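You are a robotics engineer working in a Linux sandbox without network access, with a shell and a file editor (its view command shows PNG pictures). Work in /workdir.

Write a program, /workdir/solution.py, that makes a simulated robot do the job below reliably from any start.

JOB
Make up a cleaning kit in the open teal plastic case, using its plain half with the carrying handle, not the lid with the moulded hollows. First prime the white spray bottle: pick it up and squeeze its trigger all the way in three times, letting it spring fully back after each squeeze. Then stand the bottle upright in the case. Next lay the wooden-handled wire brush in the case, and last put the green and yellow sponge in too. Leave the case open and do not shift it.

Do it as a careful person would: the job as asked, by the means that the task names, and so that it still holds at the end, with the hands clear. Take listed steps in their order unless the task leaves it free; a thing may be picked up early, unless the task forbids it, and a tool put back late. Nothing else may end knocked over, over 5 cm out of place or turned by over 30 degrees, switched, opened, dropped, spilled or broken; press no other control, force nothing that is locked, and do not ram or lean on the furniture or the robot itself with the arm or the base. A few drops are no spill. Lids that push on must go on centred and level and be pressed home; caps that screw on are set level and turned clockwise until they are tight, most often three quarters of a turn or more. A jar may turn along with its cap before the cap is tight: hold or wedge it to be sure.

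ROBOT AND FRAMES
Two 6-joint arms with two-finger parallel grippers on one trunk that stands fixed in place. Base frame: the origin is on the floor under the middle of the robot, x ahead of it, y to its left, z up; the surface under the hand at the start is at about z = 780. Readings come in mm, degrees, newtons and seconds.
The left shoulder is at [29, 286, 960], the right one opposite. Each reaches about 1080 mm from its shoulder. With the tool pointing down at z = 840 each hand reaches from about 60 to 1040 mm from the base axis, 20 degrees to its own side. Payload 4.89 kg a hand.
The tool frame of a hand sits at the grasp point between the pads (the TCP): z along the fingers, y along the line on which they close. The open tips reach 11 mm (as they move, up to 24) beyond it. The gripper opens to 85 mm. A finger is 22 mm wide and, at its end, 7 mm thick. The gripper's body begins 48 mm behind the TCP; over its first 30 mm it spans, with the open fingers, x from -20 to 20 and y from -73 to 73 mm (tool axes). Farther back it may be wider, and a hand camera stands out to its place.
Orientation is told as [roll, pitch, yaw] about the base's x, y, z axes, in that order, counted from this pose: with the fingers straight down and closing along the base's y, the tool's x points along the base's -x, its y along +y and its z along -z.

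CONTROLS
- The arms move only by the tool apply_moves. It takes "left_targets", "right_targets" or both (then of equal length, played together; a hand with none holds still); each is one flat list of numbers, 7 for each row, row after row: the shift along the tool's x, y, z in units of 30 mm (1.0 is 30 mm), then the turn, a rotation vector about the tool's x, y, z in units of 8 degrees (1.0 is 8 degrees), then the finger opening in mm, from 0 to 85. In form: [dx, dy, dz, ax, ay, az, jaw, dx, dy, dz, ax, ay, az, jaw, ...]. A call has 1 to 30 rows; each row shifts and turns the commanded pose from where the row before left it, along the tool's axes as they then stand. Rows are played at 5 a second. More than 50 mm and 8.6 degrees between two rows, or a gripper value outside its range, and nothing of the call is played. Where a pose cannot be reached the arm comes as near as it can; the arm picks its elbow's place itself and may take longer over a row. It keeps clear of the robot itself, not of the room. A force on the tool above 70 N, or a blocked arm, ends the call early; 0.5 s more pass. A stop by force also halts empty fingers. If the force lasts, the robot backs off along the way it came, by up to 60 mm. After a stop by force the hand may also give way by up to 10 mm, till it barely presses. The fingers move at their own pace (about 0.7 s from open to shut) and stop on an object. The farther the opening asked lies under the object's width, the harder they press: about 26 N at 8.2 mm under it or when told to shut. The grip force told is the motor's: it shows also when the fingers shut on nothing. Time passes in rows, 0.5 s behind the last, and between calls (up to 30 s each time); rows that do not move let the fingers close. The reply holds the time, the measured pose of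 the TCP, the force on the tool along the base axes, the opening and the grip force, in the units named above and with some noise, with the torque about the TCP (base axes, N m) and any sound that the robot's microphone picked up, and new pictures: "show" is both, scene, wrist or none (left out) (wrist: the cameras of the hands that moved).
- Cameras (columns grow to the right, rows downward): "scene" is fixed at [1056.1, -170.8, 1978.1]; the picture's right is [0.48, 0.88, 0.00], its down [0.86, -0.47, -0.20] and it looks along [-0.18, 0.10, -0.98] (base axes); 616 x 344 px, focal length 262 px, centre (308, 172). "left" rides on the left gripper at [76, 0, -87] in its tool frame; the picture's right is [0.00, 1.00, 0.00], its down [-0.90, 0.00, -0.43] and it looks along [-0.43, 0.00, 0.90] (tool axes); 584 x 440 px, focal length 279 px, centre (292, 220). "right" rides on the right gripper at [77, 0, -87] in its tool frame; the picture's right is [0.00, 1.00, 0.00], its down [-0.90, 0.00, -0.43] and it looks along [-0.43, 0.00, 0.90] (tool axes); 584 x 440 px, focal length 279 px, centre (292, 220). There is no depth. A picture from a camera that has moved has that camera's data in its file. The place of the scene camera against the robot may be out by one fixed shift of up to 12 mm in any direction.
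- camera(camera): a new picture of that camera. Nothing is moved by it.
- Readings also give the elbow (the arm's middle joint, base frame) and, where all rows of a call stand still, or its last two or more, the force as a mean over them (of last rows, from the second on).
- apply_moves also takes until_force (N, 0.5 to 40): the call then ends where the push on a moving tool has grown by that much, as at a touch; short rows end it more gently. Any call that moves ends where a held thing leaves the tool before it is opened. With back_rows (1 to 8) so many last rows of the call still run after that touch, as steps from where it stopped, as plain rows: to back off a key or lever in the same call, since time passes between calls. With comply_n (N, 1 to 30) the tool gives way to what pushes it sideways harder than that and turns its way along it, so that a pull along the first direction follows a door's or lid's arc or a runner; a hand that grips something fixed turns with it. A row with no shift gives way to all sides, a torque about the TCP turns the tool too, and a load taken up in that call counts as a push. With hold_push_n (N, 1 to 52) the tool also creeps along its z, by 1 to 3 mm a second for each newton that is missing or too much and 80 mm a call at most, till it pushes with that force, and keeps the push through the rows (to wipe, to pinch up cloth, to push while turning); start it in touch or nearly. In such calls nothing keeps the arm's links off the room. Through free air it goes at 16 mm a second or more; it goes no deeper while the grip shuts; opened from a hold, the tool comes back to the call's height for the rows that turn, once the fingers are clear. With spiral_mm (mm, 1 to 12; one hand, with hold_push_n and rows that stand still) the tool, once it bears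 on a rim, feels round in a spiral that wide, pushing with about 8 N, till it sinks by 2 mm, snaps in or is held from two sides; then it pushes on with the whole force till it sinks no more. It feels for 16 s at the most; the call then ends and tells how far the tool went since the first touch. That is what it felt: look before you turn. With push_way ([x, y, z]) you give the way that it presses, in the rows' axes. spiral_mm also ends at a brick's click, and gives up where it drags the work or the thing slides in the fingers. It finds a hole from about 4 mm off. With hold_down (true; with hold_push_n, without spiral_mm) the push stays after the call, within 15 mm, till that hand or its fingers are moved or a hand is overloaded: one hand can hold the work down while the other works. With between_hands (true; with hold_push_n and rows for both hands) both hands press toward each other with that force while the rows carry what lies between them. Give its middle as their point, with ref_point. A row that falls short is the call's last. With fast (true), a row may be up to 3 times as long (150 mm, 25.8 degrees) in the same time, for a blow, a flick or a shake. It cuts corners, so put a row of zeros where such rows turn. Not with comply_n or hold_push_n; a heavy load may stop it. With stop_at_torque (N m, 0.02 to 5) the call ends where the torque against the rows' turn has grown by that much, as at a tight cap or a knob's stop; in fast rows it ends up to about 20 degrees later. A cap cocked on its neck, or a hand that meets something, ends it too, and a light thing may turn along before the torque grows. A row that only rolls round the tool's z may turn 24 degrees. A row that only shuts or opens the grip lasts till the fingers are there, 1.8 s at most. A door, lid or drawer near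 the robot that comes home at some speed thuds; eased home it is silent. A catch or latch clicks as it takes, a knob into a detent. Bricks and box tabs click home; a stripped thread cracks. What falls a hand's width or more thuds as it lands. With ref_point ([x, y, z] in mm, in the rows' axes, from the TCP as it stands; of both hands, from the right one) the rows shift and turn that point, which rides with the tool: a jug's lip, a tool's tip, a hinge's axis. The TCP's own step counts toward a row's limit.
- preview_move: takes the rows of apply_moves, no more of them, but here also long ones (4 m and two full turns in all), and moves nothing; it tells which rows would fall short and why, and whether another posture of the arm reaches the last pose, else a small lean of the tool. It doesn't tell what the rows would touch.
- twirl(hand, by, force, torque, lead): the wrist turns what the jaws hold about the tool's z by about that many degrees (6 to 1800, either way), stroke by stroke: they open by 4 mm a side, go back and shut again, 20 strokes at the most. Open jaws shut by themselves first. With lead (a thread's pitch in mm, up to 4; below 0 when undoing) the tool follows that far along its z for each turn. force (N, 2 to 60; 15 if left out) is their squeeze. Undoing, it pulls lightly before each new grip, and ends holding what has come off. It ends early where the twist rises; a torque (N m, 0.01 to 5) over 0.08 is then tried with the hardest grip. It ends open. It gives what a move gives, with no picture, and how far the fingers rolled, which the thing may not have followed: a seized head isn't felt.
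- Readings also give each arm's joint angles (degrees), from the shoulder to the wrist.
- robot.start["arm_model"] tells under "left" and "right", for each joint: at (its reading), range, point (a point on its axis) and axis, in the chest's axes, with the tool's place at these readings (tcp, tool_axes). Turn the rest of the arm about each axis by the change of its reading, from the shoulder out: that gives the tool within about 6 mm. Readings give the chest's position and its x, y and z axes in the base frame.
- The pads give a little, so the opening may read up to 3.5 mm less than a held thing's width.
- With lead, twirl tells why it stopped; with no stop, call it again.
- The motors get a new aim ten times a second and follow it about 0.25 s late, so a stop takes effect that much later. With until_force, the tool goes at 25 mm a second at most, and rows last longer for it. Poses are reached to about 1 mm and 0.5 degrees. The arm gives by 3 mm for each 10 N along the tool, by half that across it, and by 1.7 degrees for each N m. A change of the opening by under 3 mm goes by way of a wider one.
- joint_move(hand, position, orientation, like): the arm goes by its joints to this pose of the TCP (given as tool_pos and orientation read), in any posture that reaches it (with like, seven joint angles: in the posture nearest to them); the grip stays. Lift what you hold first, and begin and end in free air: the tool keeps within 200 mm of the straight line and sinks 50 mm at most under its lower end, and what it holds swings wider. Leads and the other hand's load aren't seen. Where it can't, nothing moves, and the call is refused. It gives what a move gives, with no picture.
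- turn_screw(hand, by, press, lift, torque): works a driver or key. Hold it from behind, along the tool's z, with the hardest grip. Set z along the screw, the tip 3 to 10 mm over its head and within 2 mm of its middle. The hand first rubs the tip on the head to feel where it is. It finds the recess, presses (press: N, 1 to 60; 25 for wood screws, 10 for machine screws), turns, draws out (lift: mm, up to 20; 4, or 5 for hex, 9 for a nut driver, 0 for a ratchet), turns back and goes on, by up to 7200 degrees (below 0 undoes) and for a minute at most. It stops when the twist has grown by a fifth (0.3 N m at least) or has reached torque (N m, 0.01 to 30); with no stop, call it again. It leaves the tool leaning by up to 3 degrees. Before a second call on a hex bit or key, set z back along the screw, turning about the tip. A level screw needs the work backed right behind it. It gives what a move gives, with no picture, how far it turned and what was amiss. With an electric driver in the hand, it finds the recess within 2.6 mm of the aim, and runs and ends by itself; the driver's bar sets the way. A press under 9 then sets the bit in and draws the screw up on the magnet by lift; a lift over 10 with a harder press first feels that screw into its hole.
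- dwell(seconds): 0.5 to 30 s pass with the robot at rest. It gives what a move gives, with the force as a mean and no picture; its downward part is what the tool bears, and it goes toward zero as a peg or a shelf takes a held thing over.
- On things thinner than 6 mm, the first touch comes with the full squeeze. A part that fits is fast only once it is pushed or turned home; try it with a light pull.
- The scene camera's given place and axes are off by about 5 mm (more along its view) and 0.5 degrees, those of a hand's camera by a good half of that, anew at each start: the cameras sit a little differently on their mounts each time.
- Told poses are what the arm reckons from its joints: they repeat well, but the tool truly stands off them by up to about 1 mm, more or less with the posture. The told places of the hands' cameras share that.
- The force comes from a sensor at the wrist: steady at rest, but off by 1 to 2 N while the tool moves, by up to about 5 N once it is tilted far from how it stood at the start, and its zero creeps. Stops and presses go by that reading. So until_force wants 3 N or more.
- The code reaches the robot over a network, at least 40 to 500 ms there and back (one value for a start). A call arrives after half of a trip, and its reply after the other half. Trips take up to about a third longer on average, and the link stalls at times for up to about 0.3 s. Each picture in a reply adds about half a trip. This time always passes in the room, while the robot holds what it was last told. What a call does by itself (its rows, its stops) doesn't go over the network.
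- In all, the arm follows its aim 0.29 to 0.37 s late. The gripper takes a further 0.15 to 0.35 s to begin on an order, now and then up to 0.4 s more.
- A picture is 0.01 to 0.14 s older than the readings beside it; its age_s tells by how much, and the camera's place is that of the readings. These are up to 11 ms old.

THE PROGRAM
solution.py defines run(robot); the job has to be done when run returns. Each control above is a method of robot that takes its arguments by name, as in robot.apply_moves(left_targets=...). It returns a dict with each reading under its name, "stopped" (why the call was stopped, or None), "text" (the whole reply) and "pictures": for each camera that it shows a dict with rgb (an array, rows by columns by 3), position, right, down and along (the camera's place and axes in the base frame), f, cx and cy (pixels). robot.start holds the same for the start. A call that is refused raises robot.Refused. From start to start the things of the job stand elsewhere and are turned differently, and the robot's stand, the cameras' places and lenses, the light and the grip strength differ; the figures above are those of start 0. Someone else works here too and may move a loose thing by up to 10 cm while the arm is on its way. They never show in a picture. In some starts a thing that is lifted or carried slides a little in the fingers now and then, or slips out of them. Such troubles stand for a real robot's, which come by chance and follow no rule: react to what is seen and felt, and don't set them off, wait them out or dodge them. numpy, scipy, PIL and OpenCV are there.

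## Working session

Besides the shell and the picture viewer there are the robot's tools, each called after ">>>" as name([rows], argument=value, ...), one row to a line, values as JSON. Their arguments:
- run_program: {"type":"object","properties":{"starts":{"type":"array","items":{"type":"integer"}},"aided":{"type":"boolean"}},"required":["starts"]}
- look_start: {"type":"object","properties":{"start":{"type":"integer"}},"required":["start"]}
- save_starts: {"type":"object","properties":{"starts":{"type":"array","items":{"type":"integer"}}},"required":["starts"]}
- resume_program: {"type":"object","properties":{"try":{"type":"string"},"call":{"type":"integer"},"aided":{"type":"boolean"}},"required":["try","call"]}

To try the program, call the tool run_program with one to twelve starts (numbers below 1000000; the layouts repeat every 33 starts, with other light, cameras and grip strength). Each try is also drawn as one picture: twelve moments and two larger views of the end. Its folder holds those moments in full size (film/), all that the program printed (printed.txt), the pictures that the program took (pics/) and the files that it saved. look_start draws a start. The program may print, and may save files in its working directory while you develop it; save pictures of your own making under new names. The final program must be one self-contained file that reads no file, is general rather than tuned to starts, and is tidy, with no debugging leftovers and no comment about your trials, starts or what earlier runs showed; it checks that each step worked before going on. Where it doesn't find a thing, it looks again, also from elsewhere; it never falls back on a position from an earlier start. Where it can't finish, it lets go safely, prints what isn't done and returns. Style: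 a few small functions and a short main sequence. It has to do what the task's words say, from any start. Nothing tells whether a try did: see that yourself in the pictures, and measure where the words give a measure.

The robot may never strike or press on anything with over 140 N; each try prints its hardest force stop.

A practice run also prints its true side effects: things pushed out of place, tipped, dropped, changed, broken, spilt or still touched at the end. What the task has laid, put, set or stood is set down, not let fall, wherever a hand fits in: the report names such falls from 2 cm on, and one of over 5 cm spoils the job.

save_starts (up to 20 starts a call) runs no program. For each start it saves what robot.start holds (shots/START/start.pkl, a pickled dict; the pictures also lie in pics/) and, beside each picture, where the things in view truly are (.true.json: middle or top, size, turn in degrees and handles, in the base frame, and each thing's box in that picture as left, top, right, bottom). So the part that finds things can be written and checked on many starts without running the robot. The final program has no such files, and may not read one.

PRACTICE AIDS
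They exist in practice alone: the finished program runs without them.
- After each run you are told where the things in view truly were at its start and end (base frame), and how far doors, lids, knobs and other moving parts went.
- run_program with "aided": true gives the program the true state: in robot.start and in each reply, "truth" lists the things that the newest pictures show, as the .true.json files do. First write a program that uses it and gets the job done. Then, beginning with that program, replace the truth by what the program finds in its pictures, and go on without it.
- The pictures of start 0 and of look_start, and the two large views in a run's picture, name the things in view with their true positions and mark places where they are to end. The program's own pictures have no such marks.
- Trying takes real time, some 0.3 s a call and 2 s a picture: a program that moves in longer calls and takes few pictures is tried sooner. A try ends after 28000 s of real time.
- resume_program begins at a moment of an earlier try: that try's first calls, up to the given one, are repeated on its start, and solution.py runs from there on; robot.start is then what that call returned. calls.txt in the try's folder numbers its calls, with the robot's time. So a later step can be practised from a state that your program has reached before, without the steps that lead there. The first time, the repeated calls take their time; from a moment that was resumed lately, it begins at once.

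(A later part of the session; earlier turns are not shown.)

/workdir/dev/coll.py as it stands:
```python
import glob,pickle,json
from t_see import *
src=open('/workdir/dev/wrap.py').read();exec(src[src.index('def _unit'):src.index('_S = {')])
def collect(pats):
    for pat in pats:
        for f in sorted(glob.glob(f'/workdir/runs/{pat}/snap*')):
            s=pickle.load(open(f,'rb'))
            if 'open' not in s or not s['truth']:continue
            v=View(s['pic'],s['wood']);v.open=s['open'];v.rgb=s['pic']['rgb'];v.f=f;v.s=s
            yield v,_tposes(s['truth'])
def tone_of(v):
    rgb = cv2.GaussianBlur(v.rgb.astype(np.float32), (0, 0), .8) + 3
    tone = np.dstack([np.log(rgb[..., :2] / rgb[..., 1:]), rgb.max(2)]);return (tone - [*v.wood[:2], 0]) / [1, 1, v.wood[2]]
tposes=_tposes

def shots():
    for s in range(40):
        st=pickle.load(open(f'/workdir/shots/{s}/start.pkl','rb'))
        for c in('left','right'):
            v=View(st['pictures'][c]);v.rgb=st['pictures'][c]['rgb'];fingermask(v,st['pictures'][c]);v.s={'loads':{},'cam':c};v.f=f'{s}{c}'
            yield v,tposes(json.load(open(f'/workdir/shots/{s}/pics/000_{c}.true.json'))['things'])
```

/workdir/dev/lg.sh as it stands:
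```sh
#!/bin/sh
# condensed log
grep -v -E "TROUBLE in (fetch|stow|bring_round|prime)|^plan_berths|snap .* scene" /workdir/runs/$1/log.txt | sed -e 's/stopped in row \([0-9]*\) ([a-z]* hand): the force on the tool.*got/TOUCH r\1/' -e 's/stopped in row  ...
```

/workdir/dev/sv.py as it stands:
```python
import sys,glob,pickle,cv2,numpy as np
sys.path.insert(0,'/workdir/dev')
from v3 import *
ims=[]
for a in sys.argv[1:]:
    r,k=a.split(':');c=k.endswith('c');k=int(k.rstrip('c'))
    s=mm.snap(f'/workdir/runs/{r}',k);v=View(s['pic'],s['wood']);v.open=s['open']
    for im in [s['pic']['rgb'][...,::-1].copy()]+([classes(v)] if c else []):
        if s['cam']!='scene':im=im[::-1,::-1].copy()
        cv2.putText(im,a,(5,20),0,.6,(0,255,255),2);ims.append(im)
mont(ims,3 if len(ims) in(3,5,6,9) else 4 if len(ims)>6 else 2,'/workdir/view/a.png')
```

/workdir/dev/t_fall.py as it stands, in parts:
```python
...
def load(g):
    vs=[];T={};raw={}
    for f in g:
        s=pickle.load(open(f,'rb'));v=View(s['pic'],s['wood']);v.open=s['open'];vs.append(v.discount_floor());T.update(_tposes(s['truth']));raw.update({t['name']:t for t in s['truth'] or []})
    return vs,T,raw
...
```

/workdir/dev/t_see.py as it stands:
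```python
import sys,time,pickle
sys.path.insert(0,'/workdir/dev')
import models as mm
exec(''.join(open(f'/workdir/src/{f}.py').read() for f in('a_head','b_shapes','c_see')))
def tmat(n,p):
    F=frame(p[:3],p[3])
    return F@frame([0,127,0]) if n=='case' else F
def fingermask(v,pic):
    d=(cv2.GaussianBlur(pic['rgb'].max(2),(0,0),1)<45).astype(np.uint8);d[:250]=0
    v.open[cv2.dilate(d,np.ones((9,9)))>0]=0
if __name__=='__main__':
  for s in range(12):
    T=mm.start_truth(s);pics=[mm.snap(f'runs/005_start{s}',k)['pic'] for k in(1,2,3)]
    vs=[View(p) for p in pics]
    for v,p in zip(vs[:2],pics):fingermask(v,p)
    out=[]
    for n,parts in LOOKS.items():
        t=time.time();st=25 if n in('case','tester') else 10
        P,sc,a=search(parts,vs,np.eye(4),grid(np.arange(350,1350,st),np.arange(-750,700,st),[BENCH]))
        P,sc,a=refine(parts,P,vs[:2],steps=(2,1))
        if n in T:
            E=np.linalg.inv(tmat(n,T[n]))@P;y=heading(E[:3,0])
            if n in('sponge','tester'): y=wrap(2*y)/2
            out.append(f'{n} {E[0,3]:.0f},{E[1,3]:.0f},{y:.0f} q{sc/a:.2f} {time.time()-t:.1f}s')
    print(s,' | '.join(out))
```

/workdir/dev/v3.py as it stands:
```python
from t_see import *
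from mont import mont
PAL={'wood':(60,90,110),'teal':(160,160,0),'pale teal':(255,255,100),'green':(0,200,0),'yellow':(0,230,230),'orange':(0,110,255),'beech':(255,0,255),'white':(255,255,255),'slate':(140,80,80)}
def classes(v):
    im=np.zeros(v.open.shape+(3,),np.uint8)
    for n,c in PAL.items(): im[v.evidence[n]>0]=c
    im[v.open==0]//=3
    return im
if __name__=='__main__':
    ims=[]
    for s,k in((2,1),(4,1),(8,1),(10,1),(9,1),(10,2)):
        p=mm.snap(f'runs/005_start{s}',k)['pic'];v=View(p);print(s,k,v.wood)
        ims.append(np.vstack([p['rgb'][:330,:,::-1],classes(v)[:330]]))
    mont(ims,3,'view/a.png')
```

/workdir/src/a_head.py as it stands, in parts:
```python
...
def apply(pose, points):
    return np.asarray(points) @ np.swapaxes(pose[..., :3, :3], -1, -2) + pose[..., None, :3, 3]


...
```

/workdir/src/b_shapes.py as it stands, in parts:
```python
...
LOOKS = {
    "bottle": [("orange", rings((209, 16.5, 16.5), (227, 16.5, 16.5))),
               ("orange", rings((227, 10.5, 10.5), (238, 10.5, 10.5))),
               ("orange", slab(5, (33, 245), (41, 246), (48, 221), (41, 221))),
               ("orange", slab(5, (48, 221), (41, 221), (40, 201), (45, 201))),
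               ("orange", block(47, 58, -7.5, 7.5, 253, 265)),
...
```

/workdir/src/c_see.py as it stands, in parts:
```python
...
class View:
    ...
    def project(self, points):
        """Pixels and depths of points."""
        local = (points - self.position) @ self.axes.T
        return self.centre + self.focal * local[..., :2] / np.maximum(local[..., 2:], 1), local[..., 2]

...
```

>>> run_program(starts=[41,42,43,44,45,46,47,48,49,50,51,52], aided=true)

```text
start 41: the program ran to its end; ended at 318 s after 111 calls; force stops 0; side effects: none; picture: runs/013_start41/film.png
truly, at the start (base frame, mm): spray bottle middle [1074.0, 92.0, 915.0], turned 164.0 degrees; spray bottle trigger middle [1109.0, 82.0, 1005.0], turned to -0.0 degrees (shut 0.0, open 20.0); teal tool case top [992.0, -400.0, 788.0], turned -152.0 degrees; wire brush middle [564.0, 150.0, 800.0], turned 168.0 degrees; sponge middle [764.0, 99.0, 796.0]; tool case middle [974.0, -371.0, 816.0], turned -149.0 degrees; steel surface plate middle [453.0, 0.0, 786.0], turned -45.0 degrees
truly, at the end (base frame, mm): spray bottle middle [1058.0, -404.0, 923.0], turned -150.0 degrees; teal tool case top [992.0, -400.0, 788.0], turned -152.0 degrees; wire brush middle [966.0, -371.0, 808.0], turned -154.0 degrees; sponge middle [947.0, -463.0, 804.0]; tool case middle [974.0, -371.0, 816.0], turned -149.0 degrees
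truly, parts that move: spray bottle trigger turns from 0 (shut) to 20 (open) degrees: -0 at the start, -0 to 20 on the way, -0 at the end; tester run key slides from 0 (shut) to 2 (open) mm: -0 at the start, -0 to -0 on the way, -0 at the end; tester test key slides from 0 (shut) to 2 (open) mm: -0 at the start, -0 to -0 on the way, -0 at the end; grinder collet turns from 0 (shut) to 360 (open) degrees: 0 at the start, 0 to 0 on the way, 0 at the end; tool case lid turns from 0 (shut) to 175 (open) degrees: 175 at the start, 175 to 175 on the way, 175 at the end; outer tool case latch turns from 0 (shut) to 100 (open) degrees: 17 at the start, 17 to 17 on the way, 17 at the end; inner tool case latch turns from 0 (shut) to 100 (open) degrees: 17 at the start, 17 to 17 on the way, 17 at the end
Setback: the brush is not where it was expected.
The bottle is primed and the kit is packed.

start 42: the program ran to its end; ended at 500 s after 255 calls; force stops 0; side effects: none; picture: runs/013_start42/film.png
truly, at the start (base frame, mm): spray bottle middle [1039.0, 175.0, 915.0], turned 107.0 degrees; teal tool case top [920.0, -367.0, 788.0], turned 146.0 degrees; wire brush middle [607.0, 354.0, 800.0], turned -128.0 degrees; sponge middle [764.0, 170.0, 796.0]; tool case middle [938.0, -337.0, 816.0], turned 149.0 degrees; steel surface plate middle [453.0, 71.0, 786.0], turned -45.0 degrees
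truly, at the end (base frame, mm): spray bottle middle [961.0, -447.0, 923.0], turned 150.0 degrees; spray bottle trigger middle [992.0, -466.0, 1013.0], turned to -0.0 degrees (shut 0.0, open 20.0); teal tool case top [920.0, -367.0, 788.0], turned 146.0 degrees; wire brush middle [607.0, 354.0, 800.0], turned -128.0 degrees; sponge middle [764.0, 170.0, 796.0]; tool case middle [938.0, -337.0, 816.0], turned 149.0 degrees
truly, parts that move: spray bottle trigger turns from 0 (shut) to 20 (open) degrees: -0 at the start, -0 to 20 on the way, -0 at the end; tool case lid turns from 0 (shut) to 175 (open) degrees: 175 at the start, 175 to 175 on the way, 175 at the end; inner tool case latch turns from 0 (shut) to 100 (open) degrees: 17 at the start, 17 to 17 on the way, 17 at the end; tester run key slides from 0 (shut) to 2 (open) mm: -0 at the start, -0 to -0 on the way, -0 at the end; tester test key slides from 0 (shut) to 2 (open) mm: -0 at the start, -0 to -0 on the way, -0 at the end; grinder collet turns from 0 (shut) to 360 (open) degrees: 0 at the start, 0 to 0 on the way, 0 at the end; outer tool case latch turns from 0 (shut) to 100 (open) degrees: 17 at the start, 17 to 17 on the way, 17 at the end
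Setback: the brush is not where it was expected.
Setback: cannot see the brush.
Setback: cannot see the brush.
Setback: cannot see the brush.
Setback: cannot see the brush.
Setback: cannot see the brush.
Setback: cannot see the brush.
Setback: cannot see the brush.
Setback: cannot see the brush.
Setback: cannot see the brush.
Setback: cannot see the brush.
Setback: cannot see the brush.
Not finished: 3 of 3 squeezes made; not packed: brush, sponge.

start 43: the program ran to its end; ended at 277 s after 99 calls; force stops 0; side effects: none; picture: runs/013_start43/film.png
truly, at the start (base frame, mm): spray bottle middle [604.0, -14.0, 915.0], turned 135.0 degrees; teal tool case top [954.0, -406.0, 788.0], turned -9.0 degrees; wire brush middle [581.0, 219.0, 800.0], turned 73.0 degrees; sponge middle [728.0, 135.0, 796.0]; tool case middle [951.0, -440.0, 816.0], turned -5.0 degrees; steel surface plate middle [417.0, 36.0, 786.0], turned -45.0 degrees; tester test key middle [849.0, 287.0, 852.0], slid to -0.0 (shut 0.0, open 2.0); outer tool case latch middle [862.0, -12.0, 894.0], turned to 17.0 degrees (shut 0.0, open 100.0)
truly, at the end (base frame, mm): spray bottle middle [1027.0, -362.0, 923.0], turned 175.0 degrees; teal tool case top [954.0, -406.0, 788.0], turned -9.0 degrees; wire brush middle [945.0, -443.0, 808.0], turned 175.0 degrees; sponge middle [888.0, -364.0, 804.0]; tool case middle [951.0, -440.0, 816.0], turned -5.0 degrees
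truly, parts that move: tester test key slides from 0 (shut) to 2 (open) mm: -0 at the start, -0 to -0 on the way, -0 at the end; outer tool case latch turns from 0 (shut) to 100 (open) degrees: 17 at the start, 17 to 17 on the way, 17 at the end; spray bottle trigger turns from 0 (shut) to 20 (open) degrees: -0 at the start, -0 to 20 on the way, -0 at the end; tool case lid turns from 0 (shut) to 175 (open) degrees: 175 at the start, 175 to 175 on the way, 175 at the end; tester run key slides from 0 (shut) to 2 (open) mm: -0 at the start, -0 to -0 on the way, -0 at the end; inner tool case latch turns from 0 (shut) to 100 (open) degrees: 17 at the start, 17 to 17 on the way, 17 at the end; carton end flap turns from -70 (shut) to 40 (open) degrees: -0.1 at the start, -0.1 to -0.1 on the way, -0.1 at the end; carton bottom flap turns from -100 (shut) to 30 (open) degrees: 0.1 at the start, 0.1 to 0.1 on the way, 0.1 at the end
Setback: the brush is no longer between the fingers.
The bottle is primed and the kit is packed.

start 44: the program ran to its end; ended at 452 s after 205 calls; force stops 0; side effects: spray tipped; picture: runs/013_start44/film.png
truly, at the start (base frame, mm): spray bottle middle [781.0, -85.0, 915.0], turned 136.0 degrees; spray bottle trigger middle [807.0, -111.0, 1005.0], turned to -0.0 degrees (shut 0.0, open 20.0); teal tool case top [926.0, -330.0, 788.0], turned 128.0 degrees; wire brush middle [648.0, 300.0, 800.0], turned -96.0 degrees; sponge middle [728.0, 134.0, 796.0]; tool case middle [953.0, -307.0, 816.0], turned 131.0 degrees; inner tool case latch middle [553.0, -484.0, 894.0], turned to 17.0 degrees (shut 0.0, open 100.0); tool case lid middle [748.0, -483.0, 816.0], turned to 175.0 degrees (shut 0.0, open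 175.0); steel surface plate middle [417.0, 35.0, 786.0], turned -45.0 degrees; outer tool case latch middle [721.0, -677.0, 894.0], turned to 17.0 degrees (shut 0.0, open 100.0); tester test key middle [849.0, 286.0, 852.0], slid to -0.0 (shut 0.0, open 2.0); tester run key middle [916.0, 220.0, 852.0], slid to -0.0 (shut 0.0, open 2.0)
truly, at the end (base frame, mm): spray bottle middle [690.0, -210.0, 846.0], turned -164.0 degrees; spray bottle trigger middle [750.0, -283.0, 872.0], turned to -0.0 degrees (shut 0.0, open 20.0); teal tool case top [931.0, -335.0, 788.0], turned 127.0 degrees; wire brush middle [648.0, 300.0, 800.0], turned -96.0 degrees; sponge middle [728.0, 134.0, 796.0]; tool case middle [957.0, -312.0, 816.0], turned 131.0 degrees
truly, parts that move: spray bottle trigger turns from 0 (shut) to 20 (open) degrees: -0 at the start, -0 to -0 on the way, -0 at the end; inner tool case latch turns from 0 (shut) to 100 (open) degrees: 17 at the start, 17 to 17 on the way, 17 at the end; tool case lid turns from 0 (shut) to 175 (open) degrees: 175 at the start, 175 to 175 on the way, 175 at the end; outer tool case latch turns from 0 (shut) to 100 (open) degrees: 17 at the start, 17 to 17 on the way, 17 at the end; tester test key slides from 0 (shut) to 2 (open) mm: -0 at the start, -0 to -0 on the way, -0 at the end; tester run key slides from 0 (shut) to 2 (open) mm: -0 at the start, -0 to -0 on the way, -0 at the end
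Setback: cannot see the brush.
Setback: the bottle is no longer between the fingers.
Setback: cannot see the brush.
Setback: cannot see the brush.
Setback: cannot see the brush.
Setback: cannot see the brush.
Setback: cannot see the brush.
Setback: cannot see the brush.
Setback: cannot see the brush.
Setback: cannot see the brush.
Setback: cannot see the brush.
Setback: cannot see the brush.
Not finished: 0 of 3 squeezes made; not packed: bottle, brush, sponge.

start 45: the program ran to its end; ended at 234 s after 83 calls; force stops 0; side effects: none; picture: runs/013_start45/film.png
truly, at the start (base frame, mm): spray bottle middle [653.0, -59.0, 915.0], turned 103.0 degrees; spray bottle trigger middle [660.0, -95.0, 1005.0], turned to -0.0 degrees (shut 0.0, open 20.0); teal tool case top [918.0, -389.0, 788.0], turned -135.0 degrees; wire brush middle [693.0, 379.0, 800.0], turned -125.0 degrees; sponge middle [728.0, 135.0, 796.0]; tool case middle [892.0, -366.0, 816.0], turned -132.0 degrees; steel surface plate middle [417.0, 36.0, 786.0], turned -45.0 degrees; tester test key middle [849.0, 287.0, 852.0], slid to -0.0 (shut 0.0, open 2.0)
truly, at the end (base frame, mm): spray bottle middle [994.0, -350.0, 923.0], turned -148.0 degrees; spray bottle trigger middle [1025.0, -330.0, 1013.0], turned to -0.0 degrees (shut 0.0, open 20.0); teal tool case top [918.0, -389.0, 788.0], turned -135.0 degrees; wire brush middle [891.0, -350.0, 808.0], turned -125.0 degrees; sponge middle [911.0, -449.0, 804.0]; tool case middle [892.0, -366.0, 816.0], turned -132.0 degrees
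truly, parts that move: spray bottle trigger turns from 0 (shut) to 20 (open) degrees: -0 at the start, -0 to 20 on the way, -0 at the end; tester test key slides from 0 (shut) to 2 (open) mm: -0 at the start, -0 to -0 on the way, -0 at the end; tester run key slides from 0 (shut) to 2 (open) mm: -0 at the start, -0 to -0 on the way, -0 at the end; tool case lid turns from 0 (shut) to 175 (open) degrees: 175 at the start, 175 to 175 on the way, 175 at the end; outer tool case latch turns from 0 (shut) to 100 (open) degrees: 17 at the start, 17 to 17 on the way, 17 at the end; inner tool case latch turns from 0 (shut) to 100 (open) degrees: 17 at the start, 17 to 17 on the way, 17 at the end; grinder switch slides from 0 (shut) to 12 (open) mm: 0 at the start, 0 to 0 on the way, 0 at the end
The bottle is primed and the kit is packed.

start 46: the program ran to its end; ended at 235 s after 82 calls; force stops 0; side effects: none; picture: runs/013_start46/film.png
truly, at the start (base frame, mm): spray bottle middle [635.0, 0.0, 915.0], turned -180.0 degrees; spray bottle trigger middle [671.0, 0.0, 1005.0], turned to -0.0 degrees (shut 0.0, open 20.0); teal tool case top [851.0, -249.0, 788.0], turned -112.0 degrees; wire brush middle [589.0, 238.0, 800.0], turned 50.0 degrees; sponge middle [728.0, 134.0, 796.0]; tool case middle [819.0, -237.0, 816.0], turned -109.0 degrees; steel surface plate middle [417.0, 35.0, 786.0], turned -45.0 degrees; tester test key middle [849.0, 286.0, 852.0], slid to -0.0 (shut 0.0, open 2.0)
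truly, at the end (base frame, mm): spray bottle middle [909.0, -183.0, 923.0], turned -124.0 degrees; spray bottle trigger middle [929.0, -152.0, 1013.0], turned to -0.0 degrees (shut 0.0, open 20.0); teal tool case top [851.0, -249.0, 788.0], turned -112.0 degrees; wire brush middle [814.0, -241.0, 808.0], turned -110.0 degrees; sponge middle [864.0, -317.0, 804.0]; tool case middle [819.0, -237.0, 816.0], turned -109.0 degrees
truly, parts that move: spray bottle trigger turns from 0 (shut) to 20 (open) degrees: -0 at the start, -0 to 20 on the way, -0 at the end; tester test key slides from 0 (shut) to 2 (open) mm: -0 at the start, -0 to -0 on the way, -0 at the end; tester run key slides from 0 (shut) to 2 (open) mm: -0 at the start, -0 to -0 on the way, -0 at the end; tool case lid turns from 0 (shut) to 175 (open) degrees: 175 at the start, 175 to 175 on the way, 175 at the end; outer tool case latch turns from 0 (shut) to 100 (open) degrees: 17 at the start, 17 to 17 on the way, 17 at the end; inner tool case latch turns from 0 (shut) to 100 (open) degrees: 17 at the start, 17 to 17 on the way, 17 at the end
The bottle is primed and the kit is packed.

start 47: the program ran to its end; ended at 267 s after 100 calls; force stops 0; side effects: none; picture: runs/013_start47/film.png
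truly, at the start (base frame, mm): spray bottle middle [803.0, -74.0, 915.0], turned -137.0 degrees; spray bottle trigger middle [830.0, -49.0, 1005.0], turned to -0.0 degrees (shut 0.0, open 20.0); teal tool case top [954.0, -391.0, 788.0], turned 138.0 degrees; wire brush middle [556.0, 237.0, 800.0], turned -157.0 degrees; sponge middle [728.0, 134.0, 796.0]; tool case middle [976.0, -364.0, 816.0], turned 141.0 degrees; steel surface plate middle [417.0, 35.0, 786.0], turned -45.0 degrees; inner tool case latch middle [614.0, -609.0, 894.0], turned to 17.0 degrees (shut 0.0, open 100.0); tester test key middle [849.0, 286.0, 852.0], slid to -0.0 (shut 0.0, open 2.0)
truly, at the end (base frame, mm): spray bottle middle [998.0, -497.0, 923.0], turned 141.0 degrees; spray bottle trigger middle [1027.0, -520.0, 1013.0], turned to -0.0 degrees (shut 0.0, open 20.0); teal tool case top [954.0, -391.0, 788.0], turned 138.0 degrees; wire brush middle [977.0, -373.0, 808.0], turned -47.0 degrees; sponge middle [885.0, -383.0, 804.0]; tool case middle [976.0, -364.0, 816.0], turned 141.0 degrees; inner tool case latch middle [614.0, -609.0, 894.0], turned to 17.0 degrees (shut 0.0, open 100.0)
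truly, parts that move: spray bottle trigger turns from 0 (shut) to 20 (open) degrees: -0 at the start, -0 to 20 on the way, -0 at the end; inner tool case latch turns from 0 (shut) to 100 (open) degrees: 17 at the start, 17 to 17 on the way, 17 at the end; tester test key slides from 0 (shut) to 2 (open) mm: -0 at the start, -0 to -0 on the way, -0 at the end; tool case lid turns from 0 (shut) to 175 (open) degrees: 175 at the start, 175 to 175 on the way, 175 at the end; tester run key slides from 0 (shut) to 2 (open) mm: -0 at the start, -0 to -0 on the way, -0 at the end; outer tool case latch turns from 0 (shut) to 100 (open) degrees: 17 at the start, 17 to 17 on the way, 17 at the end
Setback: the bottle is no longer between the fingers.
The bottle is primed and the kit is packed.

start 48: the program ran to its end; ended at 273 s after 98 calls; force stops 0; side effects: none; picture: runs/013_start48/film.png
truly, at the start (base frame, mm): spray bottle middle [814.0, 98.0, 915.0], turned -11.0 degrees; spray bottle trigger middle [779.0, 106.0, 1005.0], turned to -0.0 degrees (shut 0.0, open 20.0); teal tool case top [902.0, -271.0, 788.0], turned -36.0 degrees; wire brush middle [511.0, 224.0, 800.0], turned -40.0 degrees; sponge middle [693.0, 170.0, 796.0]; tool case middle [883.0, -300.0, 816.0], turned -33.0 degrees; steel surface plate middle [382.0, 71.0, 786.0], turned -45.0 degrees; tester test key middle [814.0, 322.0, 852.0], slid to -0.0 (shut 0.0, open 2.0)
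truly, at the end (base frame, mm): spray bottle middle [853.0, -190.0, 923.0], turned 147.0 degrees; spray bottle trigger middle [884.0, -209.0, 1013.0], turned to -0.0 degrees (shut 0.0, open 20.0); teal tool case top [902.0, -271.0, 788.0], turned -36.0 degrees; wire brush middle [880.0, -298.0, 808.0], turned 139.0 degrees; sponge middle [973.0, -275.0, 804.0]; tool case middle [883.0, -300.0, 816.0], turned -33.0 degrees
truly, parts that move: spray bottle trigger turns from 0 (shut) to 20 (open) degrees: -0 at the start, -0 to 20 on the way, -0 at the end; tester test key slides from 0 (shut) to 2 (open) mm: -0 at the start, -0 to -0 on the way, -0 at the end; outer tool case latch turns from 0 (shut) to 100 (open) degrees: 17 at the start, 17 to 17 on the way, 17 at the end; tester run key slides from 0 (shut) to 2 (open) mm: -0 at the start, -0 to -0 on the way, -0 at the end; tool case lid turns from 0 (shut) to 175 (open) degrees: 175 at the start, 175 to 175 on the way, 175 at the end; inner tool case latch turns from 0 (shut) to 100 (open) degrees: 17 at the start, 17 to 17 on the way, 17 at the end; carton bottom flap turns from -100 (shut) to 30 (open) degrees: 0.1 at the start, 0.1 to 0.1 on the way, 0.1 at the end; carton end flap turns from -70 (shut) to 40 (open) degrees: -0.1 at the start, -0.1 to -0.1 on the way, -0.1 at the end
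The bottle is primed and the kit is packed.

start 49: the program ran to its end; ended at 595 s after 232 calls; force stops 0; side effects: none; picture: runs/013_start49/film.png
truly, at the start (base frame, mm): spray bottle middle [591.0, 28.0, 915.0], turned -79.0 degrees; teal tool case top [864.0, -321.0, 788.0], turned 124.0 degrees; wire brush middle [634.0, 346.0, 800.0], turned 16.0 degrees; sponge middle [693.0, 170.0, 796.0]; tool case middle [892.0, -300.0, 816.0], turned 127.0 degrees; tester test key middle [814.0, 322.0, 852.0], slid to -0.0 (shut 0.0, open 2.0); inner tool case latch middle [482.0, -451.0, 894.0], turned to 17.0 degrees (shut 0.0, open 100.0); tester run key middle [880.0, 255.0, 852.0], slid to -0.0 (shut 0.0, open 2.0); steel surface plate middle [382.0, 71.0, 786.0], turned -45.0 degrees; tool case lid middle [677.0, -463.0, 816.0], turned to 175.0 degrees (shut 0.0, open 175.0)
truly, at the end (base frame, mm): spray bottle middle [789.0, -267.0, 923.0], turned 37.0 degrees; teal tool case top [864.0, -321.0, 788.0], turned 124.0 degrees; wire brush middle [588.0, 300.0, 800.0], turned 16.0 degrees; sponge middle [693.0, 170.0, 796.0]; tool case middle [892.0, -300.0, 816.0], turned 127.0 degrees; tester test key middle [814.0, 322.0, 852.0], slid to -0.0 (shut 0.0, open 2.0); steel surface plate middle [382.0, 71.0, 786.0], turned -45.0 degrees; tester run key middle [880.0, 255.0, 852.0], slid to -0.0 (shut 0.0, open 2.0)
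truly, parts that move: tester test key slides from 0 (shut) to 2 (open) mm: -0 at the start, -0 to -0 on the way, -0 at the end; inner tool case latch turns from 0 (shut) to 100 (open) degrees: 17 at the start, 17 to 17 on the way, 17 at the end; tester run key slides from 0 (shut) to 2 (open) mm: -0 at the start, -0 to -0 on the way, -0 at the end; tool case lid turns from 0 (shut) to 175 (open) degrees: 175 at the start, 175 to 175 on the way, 175 at the end; spray bottle trigger turns from 0 (shut) to 20 (open) degrees: -0 at the start, -0 to 20 on the way, -0 at the end; outer tool case latch turns from 0 (shut) to 100 (open) degrees: 17 at the start, 17 to 17 on the way, 17 at the end
Setback: the fingers met something on the way down to the brush.
Setback: no room to get the brush into the case.
Setback: no clear way for the right arm.
Setback: no clear way for the right arm.
Setback: no room to get the brush into the case.
Setback: no clear way for the right arm.
Setback: no clear way for the right arm.
Setback: no room to get the brush into the case.
Setback: the brush is no longer between the fingers.
Setback: the brush is no longer between the fingers.
Setback: no clear way for the right arm.
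Setback: no clear way for the right arm.
Not finished: 3 of 3 squeezes made; not packed: brush, sponge.

start 50: the program ran to its end; ended at 311 s after 105 calls; force stops 0; side effects: none; picture: runs/013_start50/film.png
truly, at the start (base frame, mm): spray bottle middle [1030.0, -2.0, 915.0], turned -62.0 degrees; spray bottle trigger middle [1012.0, 30.0, 1005.0], turned to -0.0 degrees (shut 0.0, open 20.0); teal tool case top [865.0, -276.0, 788.0], turned 51.0 degrees; wire brush middle [663.0, 273.0, 800.0], turned 180.0 degrees; sponge middle [764.0, 99.0, 796.0]; tool case middle [893.0, -297.0, 816.0], turned 54.0 degrees; inner tool case latch middle [632.0, 53.0, 894.0], turned to 17.0 degrees (shut 0.0, open 100.0); outer tool case latch middle [480.0, -154.0, 894.0], turned to 17.0 degrees (shut 0.0, open 100.0); tool case lid middle [676.0, -137.0, 816.0], turned to 175.0 degrees (shut 0.0, open 175.0); tester test key middle [885.0, 251.0, 852.0], slid to -0.0 (shut 0.0, open 2.0); steel surface plate middle [453.0, 0.0, 786.0], turned -45.0 degrees; tester run key middle [951.0, 185.0, 852.0], slid to -0.0 (shut 0.0, open 2.0)
truly, at the end (base frame, mm): spray bottle middle [881.0, -212.0, 923.0], turned -125.0 degrees; spray bottle trigger middle [902.0, -182.0, 1013.0], turned to -0.0 degrees (shut 0.0, open 20.0); teal tool case top [865.0, -276.0, 788.0], turned 51.0 degrees; wire brush middle [892.0, -302.0, 808.0], turned -125.0 degrees; sponge middle [786.0, -320.0, 804.0]; tool case middle [893.0, -297.0, 816.0], turned 54.0 degrees
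truly, parts that move: spray bottle trigger turns from 0 (shut) to 20 (open) degrees: -0 at the start, -0 to 20 on the way, -0 at the end; inner tool case latch turns from 0 (shut) to 100 (open) degrees: 17 at the start, 17 to 17 on the way, 17 at the end; outer tool case latch turns from 0 (shut) to 100 (open) degrees: 17 at the start, 17 to 17 on the way, 17 at the end; tool case lid turns from 0 (shut) to 175 (open) degrees: 175 at the start, 175 to 175 on the way, 175 at the end; tester test key slides from 0 (shut) to 2 (open) mm: -0 at the start, -0 to -0 on the way, -0 at the end; tester run key slides from 0 (shut) to 2 (open) mm: -0 at the start, -0 to -0 on the way, -0 at the end
The bottle is primed and the kit is packed.

start 51: the program ran to its end; ended at 392 s after 131 calls; force stops 0; side effects: none; picture: runs/013_start51/film.png
truly, at the start (base frame, mm): spray bottle middle [1007.0, 31.0, 915.0], turned 130.0 degrees; spray bottle trigger middle [1030.0, 2.0, 1005.0], turned to -0.0 degrees (shut 0.0, open 20.0); teal tool case top [898.0, -377.0, 788.0], turned -125.0 degrees; wire brush middle [637.0, 316.0, 800.0], turned -113.0 degrees; sponge middle [728.0, 134.0, 796.0]; tool case middle [869.0, -359.0, 816.0], turned -122.0 degrees; steel surface plate middle [417.0, 35.0, 786.0], turned -45.0 degrees
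truly, at the end (base frame, mm): spray bottle middle [985.0, -334.0, 923.0], turned -122.0 degrees; spray bottle trigger middle [1004.0, -302.0, 1013.0], turned to -0.0 degrees (shut 0.0, open 20.0); teal tool case top [898.0, -377.0, 788.0], turned -125.0 degrees; wire brush middle [872.0, -358.0, 808.0], turned -130.0 degrees; sponge middle [894.0, -447.0, 804.0]; tool case middle [869.0, -358.0, 816.0], turned -122.0 degrees
truly, parts that move: spray bottle trigger turns from 0 (shut) to 20 (open) degrees: -0 at the start, -0 to 20 on the way, -0 at the end; tester run key slides from 0 (shut) to 2 (open) mm: -0 at the start, -0 to -0 on the way, -0 at the end; tester test key slides from 0 (shut) to 2 (open) mm: -0 at the start, -0 to -0 on the way, -0 at the end; tool case lid turns from 0 (shut) to 175 (open) degrees: 175 at the start, 175 to 175 on the way, 175 at the end; outer tool case latch turns from 0 (shut) to 100 (open) degrees: 17 at the start, 17 to 17 on the way, 17 at the end; inner tool case latch turns from 0 (shut) to 100 (open) degrees: 17 at the start, 17 to 17 on the way, 17 at the end; carton bottom flap turns from -100 (shut) to 30 (open) degrees: 0.1 at the start, 0.1 to 0.1 on the way, 0.1 at the end
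Setback: the bottle is no longer between the fingers.
Setback: the bottle is no longer between the fingers.
The bottle is primed and the kit is packed.

start 52: the program ran to its end; ended at 348 s after 120 calls; force stops 0; side effects: none; picture: runs/013_start52/film.png
truly, at the start (base frame, mm): spray bottle middle [701.0, -41.0, 915.0], turned 87.0 degrees; spray bottle trigger middle [698.0, -78.0, 1005.0], turned to -0.0 degrees (shut 0.0, open 20.0); teal tool case top [1055.0, -346.0, 788.0], turned -21.0 degrees; wire brush middle [611.0, 168.0, 800.0], turned -55.0 degrees; sponge middle [799.0, 134.0, 796.0]; tool case middle [1044.0, -379.0, 816.0], turned -18.0 degrees; steel surface plate middle [488.0, 35.0, 786.0], turned -45.0 degrees
truly, at the end (base frame, mm): spray bottle middle [682.0, -85.0, 915.0], turned 101.0 degrees; teal tool case top [1055.0, -346.0, 788.0], turned -21.0 degrees; wire brush middle [611.0, 168.0, 800.0], turned -55.0 degrees; sponge middle [799.0, 134.0, 796.0]; tool case middle [1044.0, -379.0, 816.0], turned -18.0 degrees
truly, parts that move: spray bottle trigger turns from 0 (shut) to 20 (open) degrees: -0 at the start, -0 to -0 on the way, -0 at the end; outer tool case latch turns from 0 (shut) to 100 (open) degrees: 17 at the start, 17 to 17 on the way, 17 at the end; tester run key slides from 0 (shut) to 2 (open) mm: -0 at the start, -0 to -0 on the way, -0 at the end; tester test key slides from 0 (shut) to 2 (open) mm: -0 at the start, -0 to -0 on the way, -0 at the end
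Setback: the bottle is not where it was expected.
Setback: the left arm did not get where it was sent (None).
Setback: the bottle is not where it was expected.
Setback: the bottle is not where it was expected.
Setback: the left arm did not get where it was sent (None).
Setback: the bottle is not where it was expected.
Setback: the bottle is not where it was expected.
Setback: the left arm did not get where it was sent (None).
Setback: no clear way for the right arm.
Setback: the bottle is not where it was expected.
Setback: the left arm did not get where it was sent (None).
Setback: the bottle is not where it was expected.
Not finished: 0 of 3 squeezes made; not packed: bottle, brush, sponge.
```

```bash
cd /workdir && for r in 41 42; do echo == $r; dev/lg.sh 013_start$r | grep -E "fit brush|TROUBLE|snap" | grep -B1 -A1 "fit brush" | head -12; done; echo == 44; dev/lg.sh 013_start44 | grep -E "fit b|TROUBLE|TRUTH|LEFT" | head -14; echo == 52; dev/lg.sh 013_start52 | head -50 | cut -c1-140
```

```text
== 41
 #7 snap 4 right
 fit brush q0.26 a4554 at [451 174 780.] -15 moved [0 0 0.] -0.0 ERR [116 -0.3 0 ] yaw 177.2 pitch -0.0 tt 0
 #10 snap 5 left
--
 #67 snap 13 right
 fit brush q0.20 a13261 at [444 176 780.] -14 moved [-7 0.1 0 ] 1.3 ERR [123 -0.7 0 ] yaw 178.4 pitch -0.0 tt 0
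TROUBLE in take_hold the brush is not where it was expected
--
 #76 snap 17 right
 fit brush q0.26 a1891 at [548 161 780.] 160 moved [0 0 0.] -0.0 ERR [17.9 -7.6 0 ] yaw -8.3 pitch -0.0 tt 0
 #80 snap 18 right
 fit brush q0.65 a12981 at [568 149 780.] 168 moved [-23.1 4.1 0 ] 8.6 ERR [-4.4 -0.2 0 ] yaw 0.3 pitch -0.0 tt 0
== 42
 #7 snap 4 right
 fit brush q0.25 a1765 at [406 152 780.] -46 moved [1 1.9 0 ] -1.7 ERR [283.3 -34.2 -0 ] yaw 82.3 pitch -0.0 tt 0
 #10 snap 5 left
--
 #66 snap 13 right
 fit brush q-0.30 a11548 at [407 140 780.] -45 moved [ 9.5 -7 0 ] 0.9 ERR [291.5 -25.7 -0 ] yaw 83.2 pitch -0.0 tt 0
TROUBLE in take_hold the brush is not where it was expected
== 44
 fit bottle q0.37 a27020 at [781 -82 780.] -47 moved [0 0 0.] -0.0 ERR [ 0.8 2.2 -0 ] yaw -3.3 pitch -0.0 tt 0
TROUBLE in survey cannot see the brush
 fit bottle q0.39 a27359 at [781 -82 780.] -49 moved [-0 -1 0.] 0.4 ERR [ 1 2.2 -0 ] yaw -5.2 pitch -0.0 tt 0
 fit brush q0.28 a1124 at [346 86 780.] -27 moved [ 2 -3 0.] 0.9 ERR [ 244.2 -278 -0 ] yaw 69.1 pitch -0.0 tt 1
 fit bottle q0.87 a11821 at [780 -81 780.] -44 moved [-1 -0.4 0 ] 5.5 ERR [ 0 1.9 -0 ] yaw 0.3 pitch -0.0 tt 0
 #32 t72.5 r n22 [668,-114,1085,10,30] F[0.1,1.3,0.3] w85.2/10.0 g0.1 LEFT r19
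 TRUTH spray bottle [781 -85 915.] -> [ 690 -210 846.] yaw -164.0 tilt 73
 fit bottle~1 q0.46 a28248 at [655 -93 784.] -74 moved [ 17 1.9 -31.3] -0.9 
 fit bottle~1 q0.23 a27216 at [648 -74 780.] -72 moved [-20.6 -1.4 0 ] 2.1 
 fit bottle~1 q0.46 a28248 at [655 -93 784.] -74 moved [0 0 0.] 0.0 
TROUBLE in survey cannot see the brush
 fit bottle~1 q0.44 a28804 at [655 -92 783.] -74 moved [ 18.9 2 -31.6] -1.3 
 fit bottle~1 q0.21 a28333 at [646 -72 780.] -69 moved [-21.7 -3.3 0 ] 4.7 
 fit bottle~1 q0.44 a28804 at [655 -92 783.] -74 moved [0 0 0.] 0.0 
== 52
survey
 #1 t3.8 l n9 [560,220,1300,-5,12] F[-0.2,-0.8,0.2] w85.3/85.3 g0.1 
 #2 t6.5 r n9 [620,-260,1300,5,12] F[0.0,-0.7,0.7] w85.3/85.3 g0.2 
 #3 snap 1 left
 #4 snap 2 right
 fit case q0.93 a50594 at [1092 -240 780.] -18 moved [-0.9 1 0 ] -0.2 ERR [ 2.6 -4.5 0 ] yaw -0.3 pitch -0.0 tt 0
 #6 t11.8 r n13 [896,-362,1170,4,16] F[-0.6,0.0,0.0] w85.3/85.3 g0.1 
 #7 snap 4 right
 fit case q0.97 a58659 at [1092 -239 780.] -18 moved [-0.1 2 0 ] 0.4 ERR [ 2.5 -2.5 0 ] yaw 0.1 pitch -0.0 tt 0
 fit bottle q0.51 a12555 at [702 -39 780.] -94 moved [0 0 0.] 0.0 ERR [ 1.1 1.2 -0 ] yaw -1.3 pitch -0.0 tt 0
 fit brush q0.72 a5002 at [609 169 780.] -55 moved [-0 1 0.] -0.4 ERR [-2.1 -1.2 0 ] yaw -0.3 pitch -0.0 tt 0
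 fit sponge q0.45 a2961 at [799 134 780.] -145 moved [ 0 -1 0.] 0.0 ERR [-0.3 0.1 0 ] yaw 0.0 pitch -0.0 tt None
 fit tester q0.52 a16438 at [996 293 780.] -135 moved [2 0 0.] 0.0 
fetch bottle
 margin 8.0 cpu 2.6
bring_round bottle
take_hold left bottle 0
 #8 t23.3 r n19 [430,-478,1199,0,0] F[1.4,0.2,0.1] w85.3/85.3 g0.1 
 #9 t29.0 l n22 [703,-39,1125,-94,0] F[-0.6,-0.7,0.6] w70.4/85.3 g0.0 
 #10 snap 5 left
 fit bottle q0.92 a7196 at [701 -36 780.] -94 moved [-2.1 -1.9 0 ] 0.4 ERR [-1 -0.6 0 ] yaw -0.9 pitch -0.0 tt 0
 #11 t30.7 l n2 [700,-37,1125,-94,0] F[-0.1,-0.3,-0.3] w70.4/85.3 g0.1 
 #12 t35.7 l n14g [700,-37,1035,-94,0] F[0.3,-1.1,0.4] w70.4/85.3 g0.1 
 #13 t37.7 l n1 [700,-37,1035,-94,0] F[0.8,-1.1,1.0] w24.1/85.3 g41.6 
 #14 t39.4 l n4 [700,-37,1085,-94,0] F[0.0,-1.1,-7.2] w24.1/85.3 g41.6 
 #15 t41.4 l n6 [680,-80,1085,-80,0] F[0.4,-0.8,-7.8] w24.1/85.3 g41.9 
set_down left
 #16 t42.7 l n2 [680,-80,1086,-80,0] F[-0.4,-0.4,-7.2] w24.1/85.3 g41.6 
 #17 t46.2 l n11g [680,-80,1036,-80,0] F[0.2,-0.6,-4.6] w24.1/85.3 g41.5 TOUCH r10
 #18 t47.8 l n1 [680,-80,1036,-80,0] F[-0.1,-0.5,0.2] w60.9/85.3 g0.0 
 #19 t49.9 l n6 [680,-80,1125,-80,0] F[-0.4,-1.1,0.1] w60.9/85.3 g0.2 
 TRUTH spray bottle [701 -41 915.] -> [680 -85 915.] yaw 100.0 tilt 0
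 #20 snap 6 left
 fit bottle q0.92 a7077 at [679 -80 780.] -81 moved [-0 -1 0.] -0.9 ERR [-1.5 -0.1 0 ] yaw -0.9 pitch -0.0 tt 0
take_hold right bottle 0
 #21 t55.9 l n24 [429,480,1199,0,0] F[0.2,-1.1,0.1] w85.3/85.3 g0.1 
 #22 t61.8 r n25 [678,-77,1125,-81,60] F[-1.3,1.2,-2.9] w85.3/70.4 g0.0 
 #23 snap 7 right
 fit bottle q-0.41 a10437 at [756 -89 780.] -53 moved [21.1 74.3 0 ] 28.1 ERR [20.8 73.9 -0 ] yaw 27.3 pitch -0.0 tt 0
TROUBLE in take_hold the bottle is not where it was expected
let_go
 #24 t63.7 r n1 [678,-77,1125,-81,60] F[-1.0,1.0,-2.9] w85.3/85.3 g0.1 
 #25 t65.7 r n8 [678,-78,1188,-81,60] F[-1.3,1.3,-3.0] w85.3/85.3 g0.0 
survey
 #26 t69.5 l n18 [619,237,1295,-19,19] F[-0.4,-0.4,0.5] w85.3/85.3 g0.1 
TROUBLE in survey the left arm did not get where it was sent (None)
let_go
survey
 #27 t72.4 l n10 [450,330,1270,15,5] F[0.2,-1.1,0.7] w85.3/85.3 g0.0 
 #28 t79.3 r n30 [520,-150,1300,30,5] F[0.1,0.0,-0.2] w85.3/85.3 g0.0 
```

```bash
cd /workdir && python3 dev/sv.py 013_start41:1c 013_start42:1c 013_start44:1c 013_start52:7c
```

```text
(no output)
```

View /workdir/view/a.png

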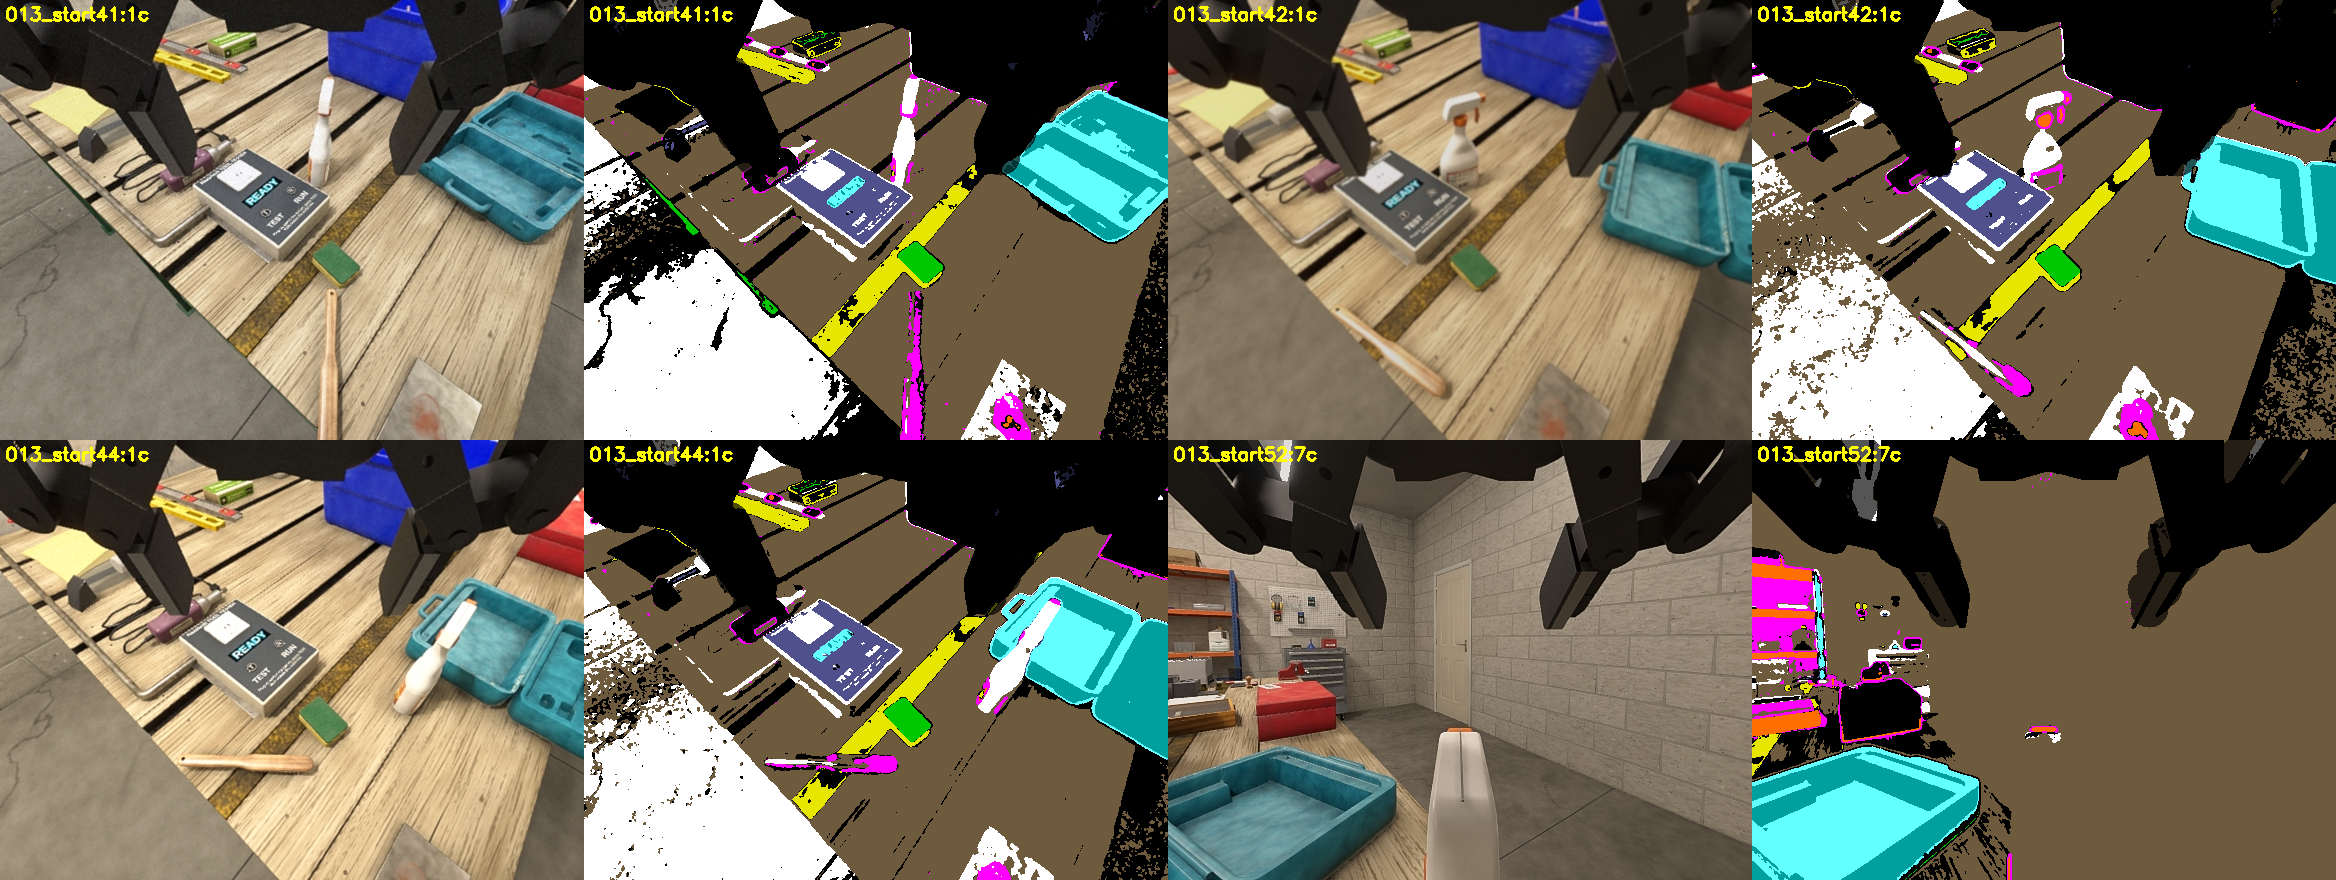

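```bash
cd /workdir/dev && cat > t_wood.py <<'E'
import glob,pickle,numpy as np
for r in sorted(glob.glob('/workdir/runs/013*'))[:12:2]+['/workdir/runs/013_start52']:
    o={}
    for f in sorted(glob.glob(r+'/snap*'))[:22]:
        s=pickle.load(open(f,'rb'));o.setdefault(s['cam'],[]).append(s['wood'])
    for c in('right',):print(r[-7:],c[0],' '.join('%d,%d,%d'%(100*w[0],100*w[1],w[2]) for w in o[c]))
E
python3 t_wood.py
cat > t_px.py <<'E'
from coll import *
rng=np.random.default_rng(0);P=[];N=[];ids=[]
def mask(v,parts,pose):
    m=np.zeros(v.open.shape,np.uint8)
    for c,k in parts:
        px,d=v.project(apply(pose,k))
        if d.min()>15 and abs(px).max()<5000:cv2.fillConvexPoly(m,cv2.convexHull(np.int32(16*px)),1,shift=4)
    return m
seen={}
for v,T in collect(['007*','010*','011*','013*']):
    run=v.f.split('/')[3];seen[run]=seen.get(run,0)+1
    if v.s['cam']=='scene' or 'brush' not in T or v.s['loads'] or (T['brush'][1] or 0)>3 or v.axes[2,2]>-.6 or seen[run]>26:continue
    t=tone_of(v);m=mask(v,LOOKS['brush'][:2],T['brush'][0]);ok=v.open>0
    bm=mask(v,LOOKS['bottle'],T['bottle'][0]) if 'bottle' in T else 0*m
    ok&=cv2.dilate(bm,np.ones((9,9)))==0
    pos=(cv2.erode(m,np.ones((5,5)))>0)&ok
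    if pos.sum()<150:continue
    w=cv2.morphologyEx(np.uint8(v.evidence['wood']>0),cv2.MORPH_OPEN,np.ones((9,9)))
    if not w.any():continue
    hull=cv2.fillConvexPoly(0*w,cv2.convexHull(cv2.findNonZero(w)),1)>0
    neg=(cv2.dilate(m,np.ones((11,11)))==0)&ok&(hull|(cv2.dilate(m,np.ones((61,61)))>0))
    P.append(t[pos][rng.integers(pos.sum(),size=300)]);N.append(t[neg][rng.integers(neg.sum(),size=1500)]);ids.append(v.f)
pickle.dump((np.array(P),np.array(N),ids),open('px.pkl','wb'));print(len(P))
P=np.vstack(P);N=np.vstack(N);ims=[]
for lo,hi in((.3,.7),(.7,.9),(.9,1.05),(1.05,1.2),(1.2,1.4),(1.4,3)):
    im=np.zeros((120,100,3))
    for X,ch in((P,2),(N,1)):
        x=X[(X[:,2]>lo)&(X[:,2]<=hi)];h=np.histogram2d(x[:,1],x[:,0],(120,100),((-.3,.3),(-.2,.3)))[0]/len(X)
        im[...,ch]=np.clip(np.log1p(h*1e5)/6,0,1)*255
    im=cv2.resize(np.uint8(im[::-1]),None,fx=4,fy=4,interpolation=0);im[240]=128;im[:,160]=128;im[:,-1]=255
    for k in range(-3,4):im[min(max(240-80*k,0),479),155:165]=255;im[235:245,min(max(160+80*k,0),399)]=255
    cv2.putText(im,f'{lo}-{hi}',(5,20),0,.7,(255,255,255),2);ims.append(im)
cv2.imwrite('/workdir/view/a.png',np.vstack([np.hstack(ims[:3]),np.hstack(ims[3:])]))
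E
python3 t_px.py
```

```text
start41 r 11,23,218 11,23,204 10,22,225 11,21,224 11,22,217 11,23,203 11,23,223 11,22,211 11,22,211 11,24,192 11,24,192 11,23,216
start43 r 10,25,170 10,24,169 10,25,173 10,25,173 10,25,172 10,25,169 10,25,159 10,25,166 10,25,166 10,25,163 10,25,163 10,24,188
start45 r 15,30,195 15,31,188 14,30,148 15,29,181 15,29,181 15,31,187 15,31,179 15,31,179 15,31,194
start47 r 6,24,207 7,24,211 7,24,204 6,24,203 7,24,212 7,25,216 7,25,216 6,24,174 6,24,174 6,25,202 6,24,215 6,24,202
start49 r 9,23,179 9,22,176 9,23,170 9,22,175 9,23,164 9,23,170 9,23,168 9,23,166 9,22,184 9,23,154 9,23,158
start51 r 13,28,177 13,28,187 13,27,138 13,28,179 13,28,186 13,27,194 13,27,190 13,28,197 13,27,196 13,27,174
start52 r 15,27,175 15,27,175 11,16,113 15,26,183 15,27,169 15,27,169 15,27,178 15,28,159 10,16,117 15,26,168 16,28,158 11,17,118
210
```

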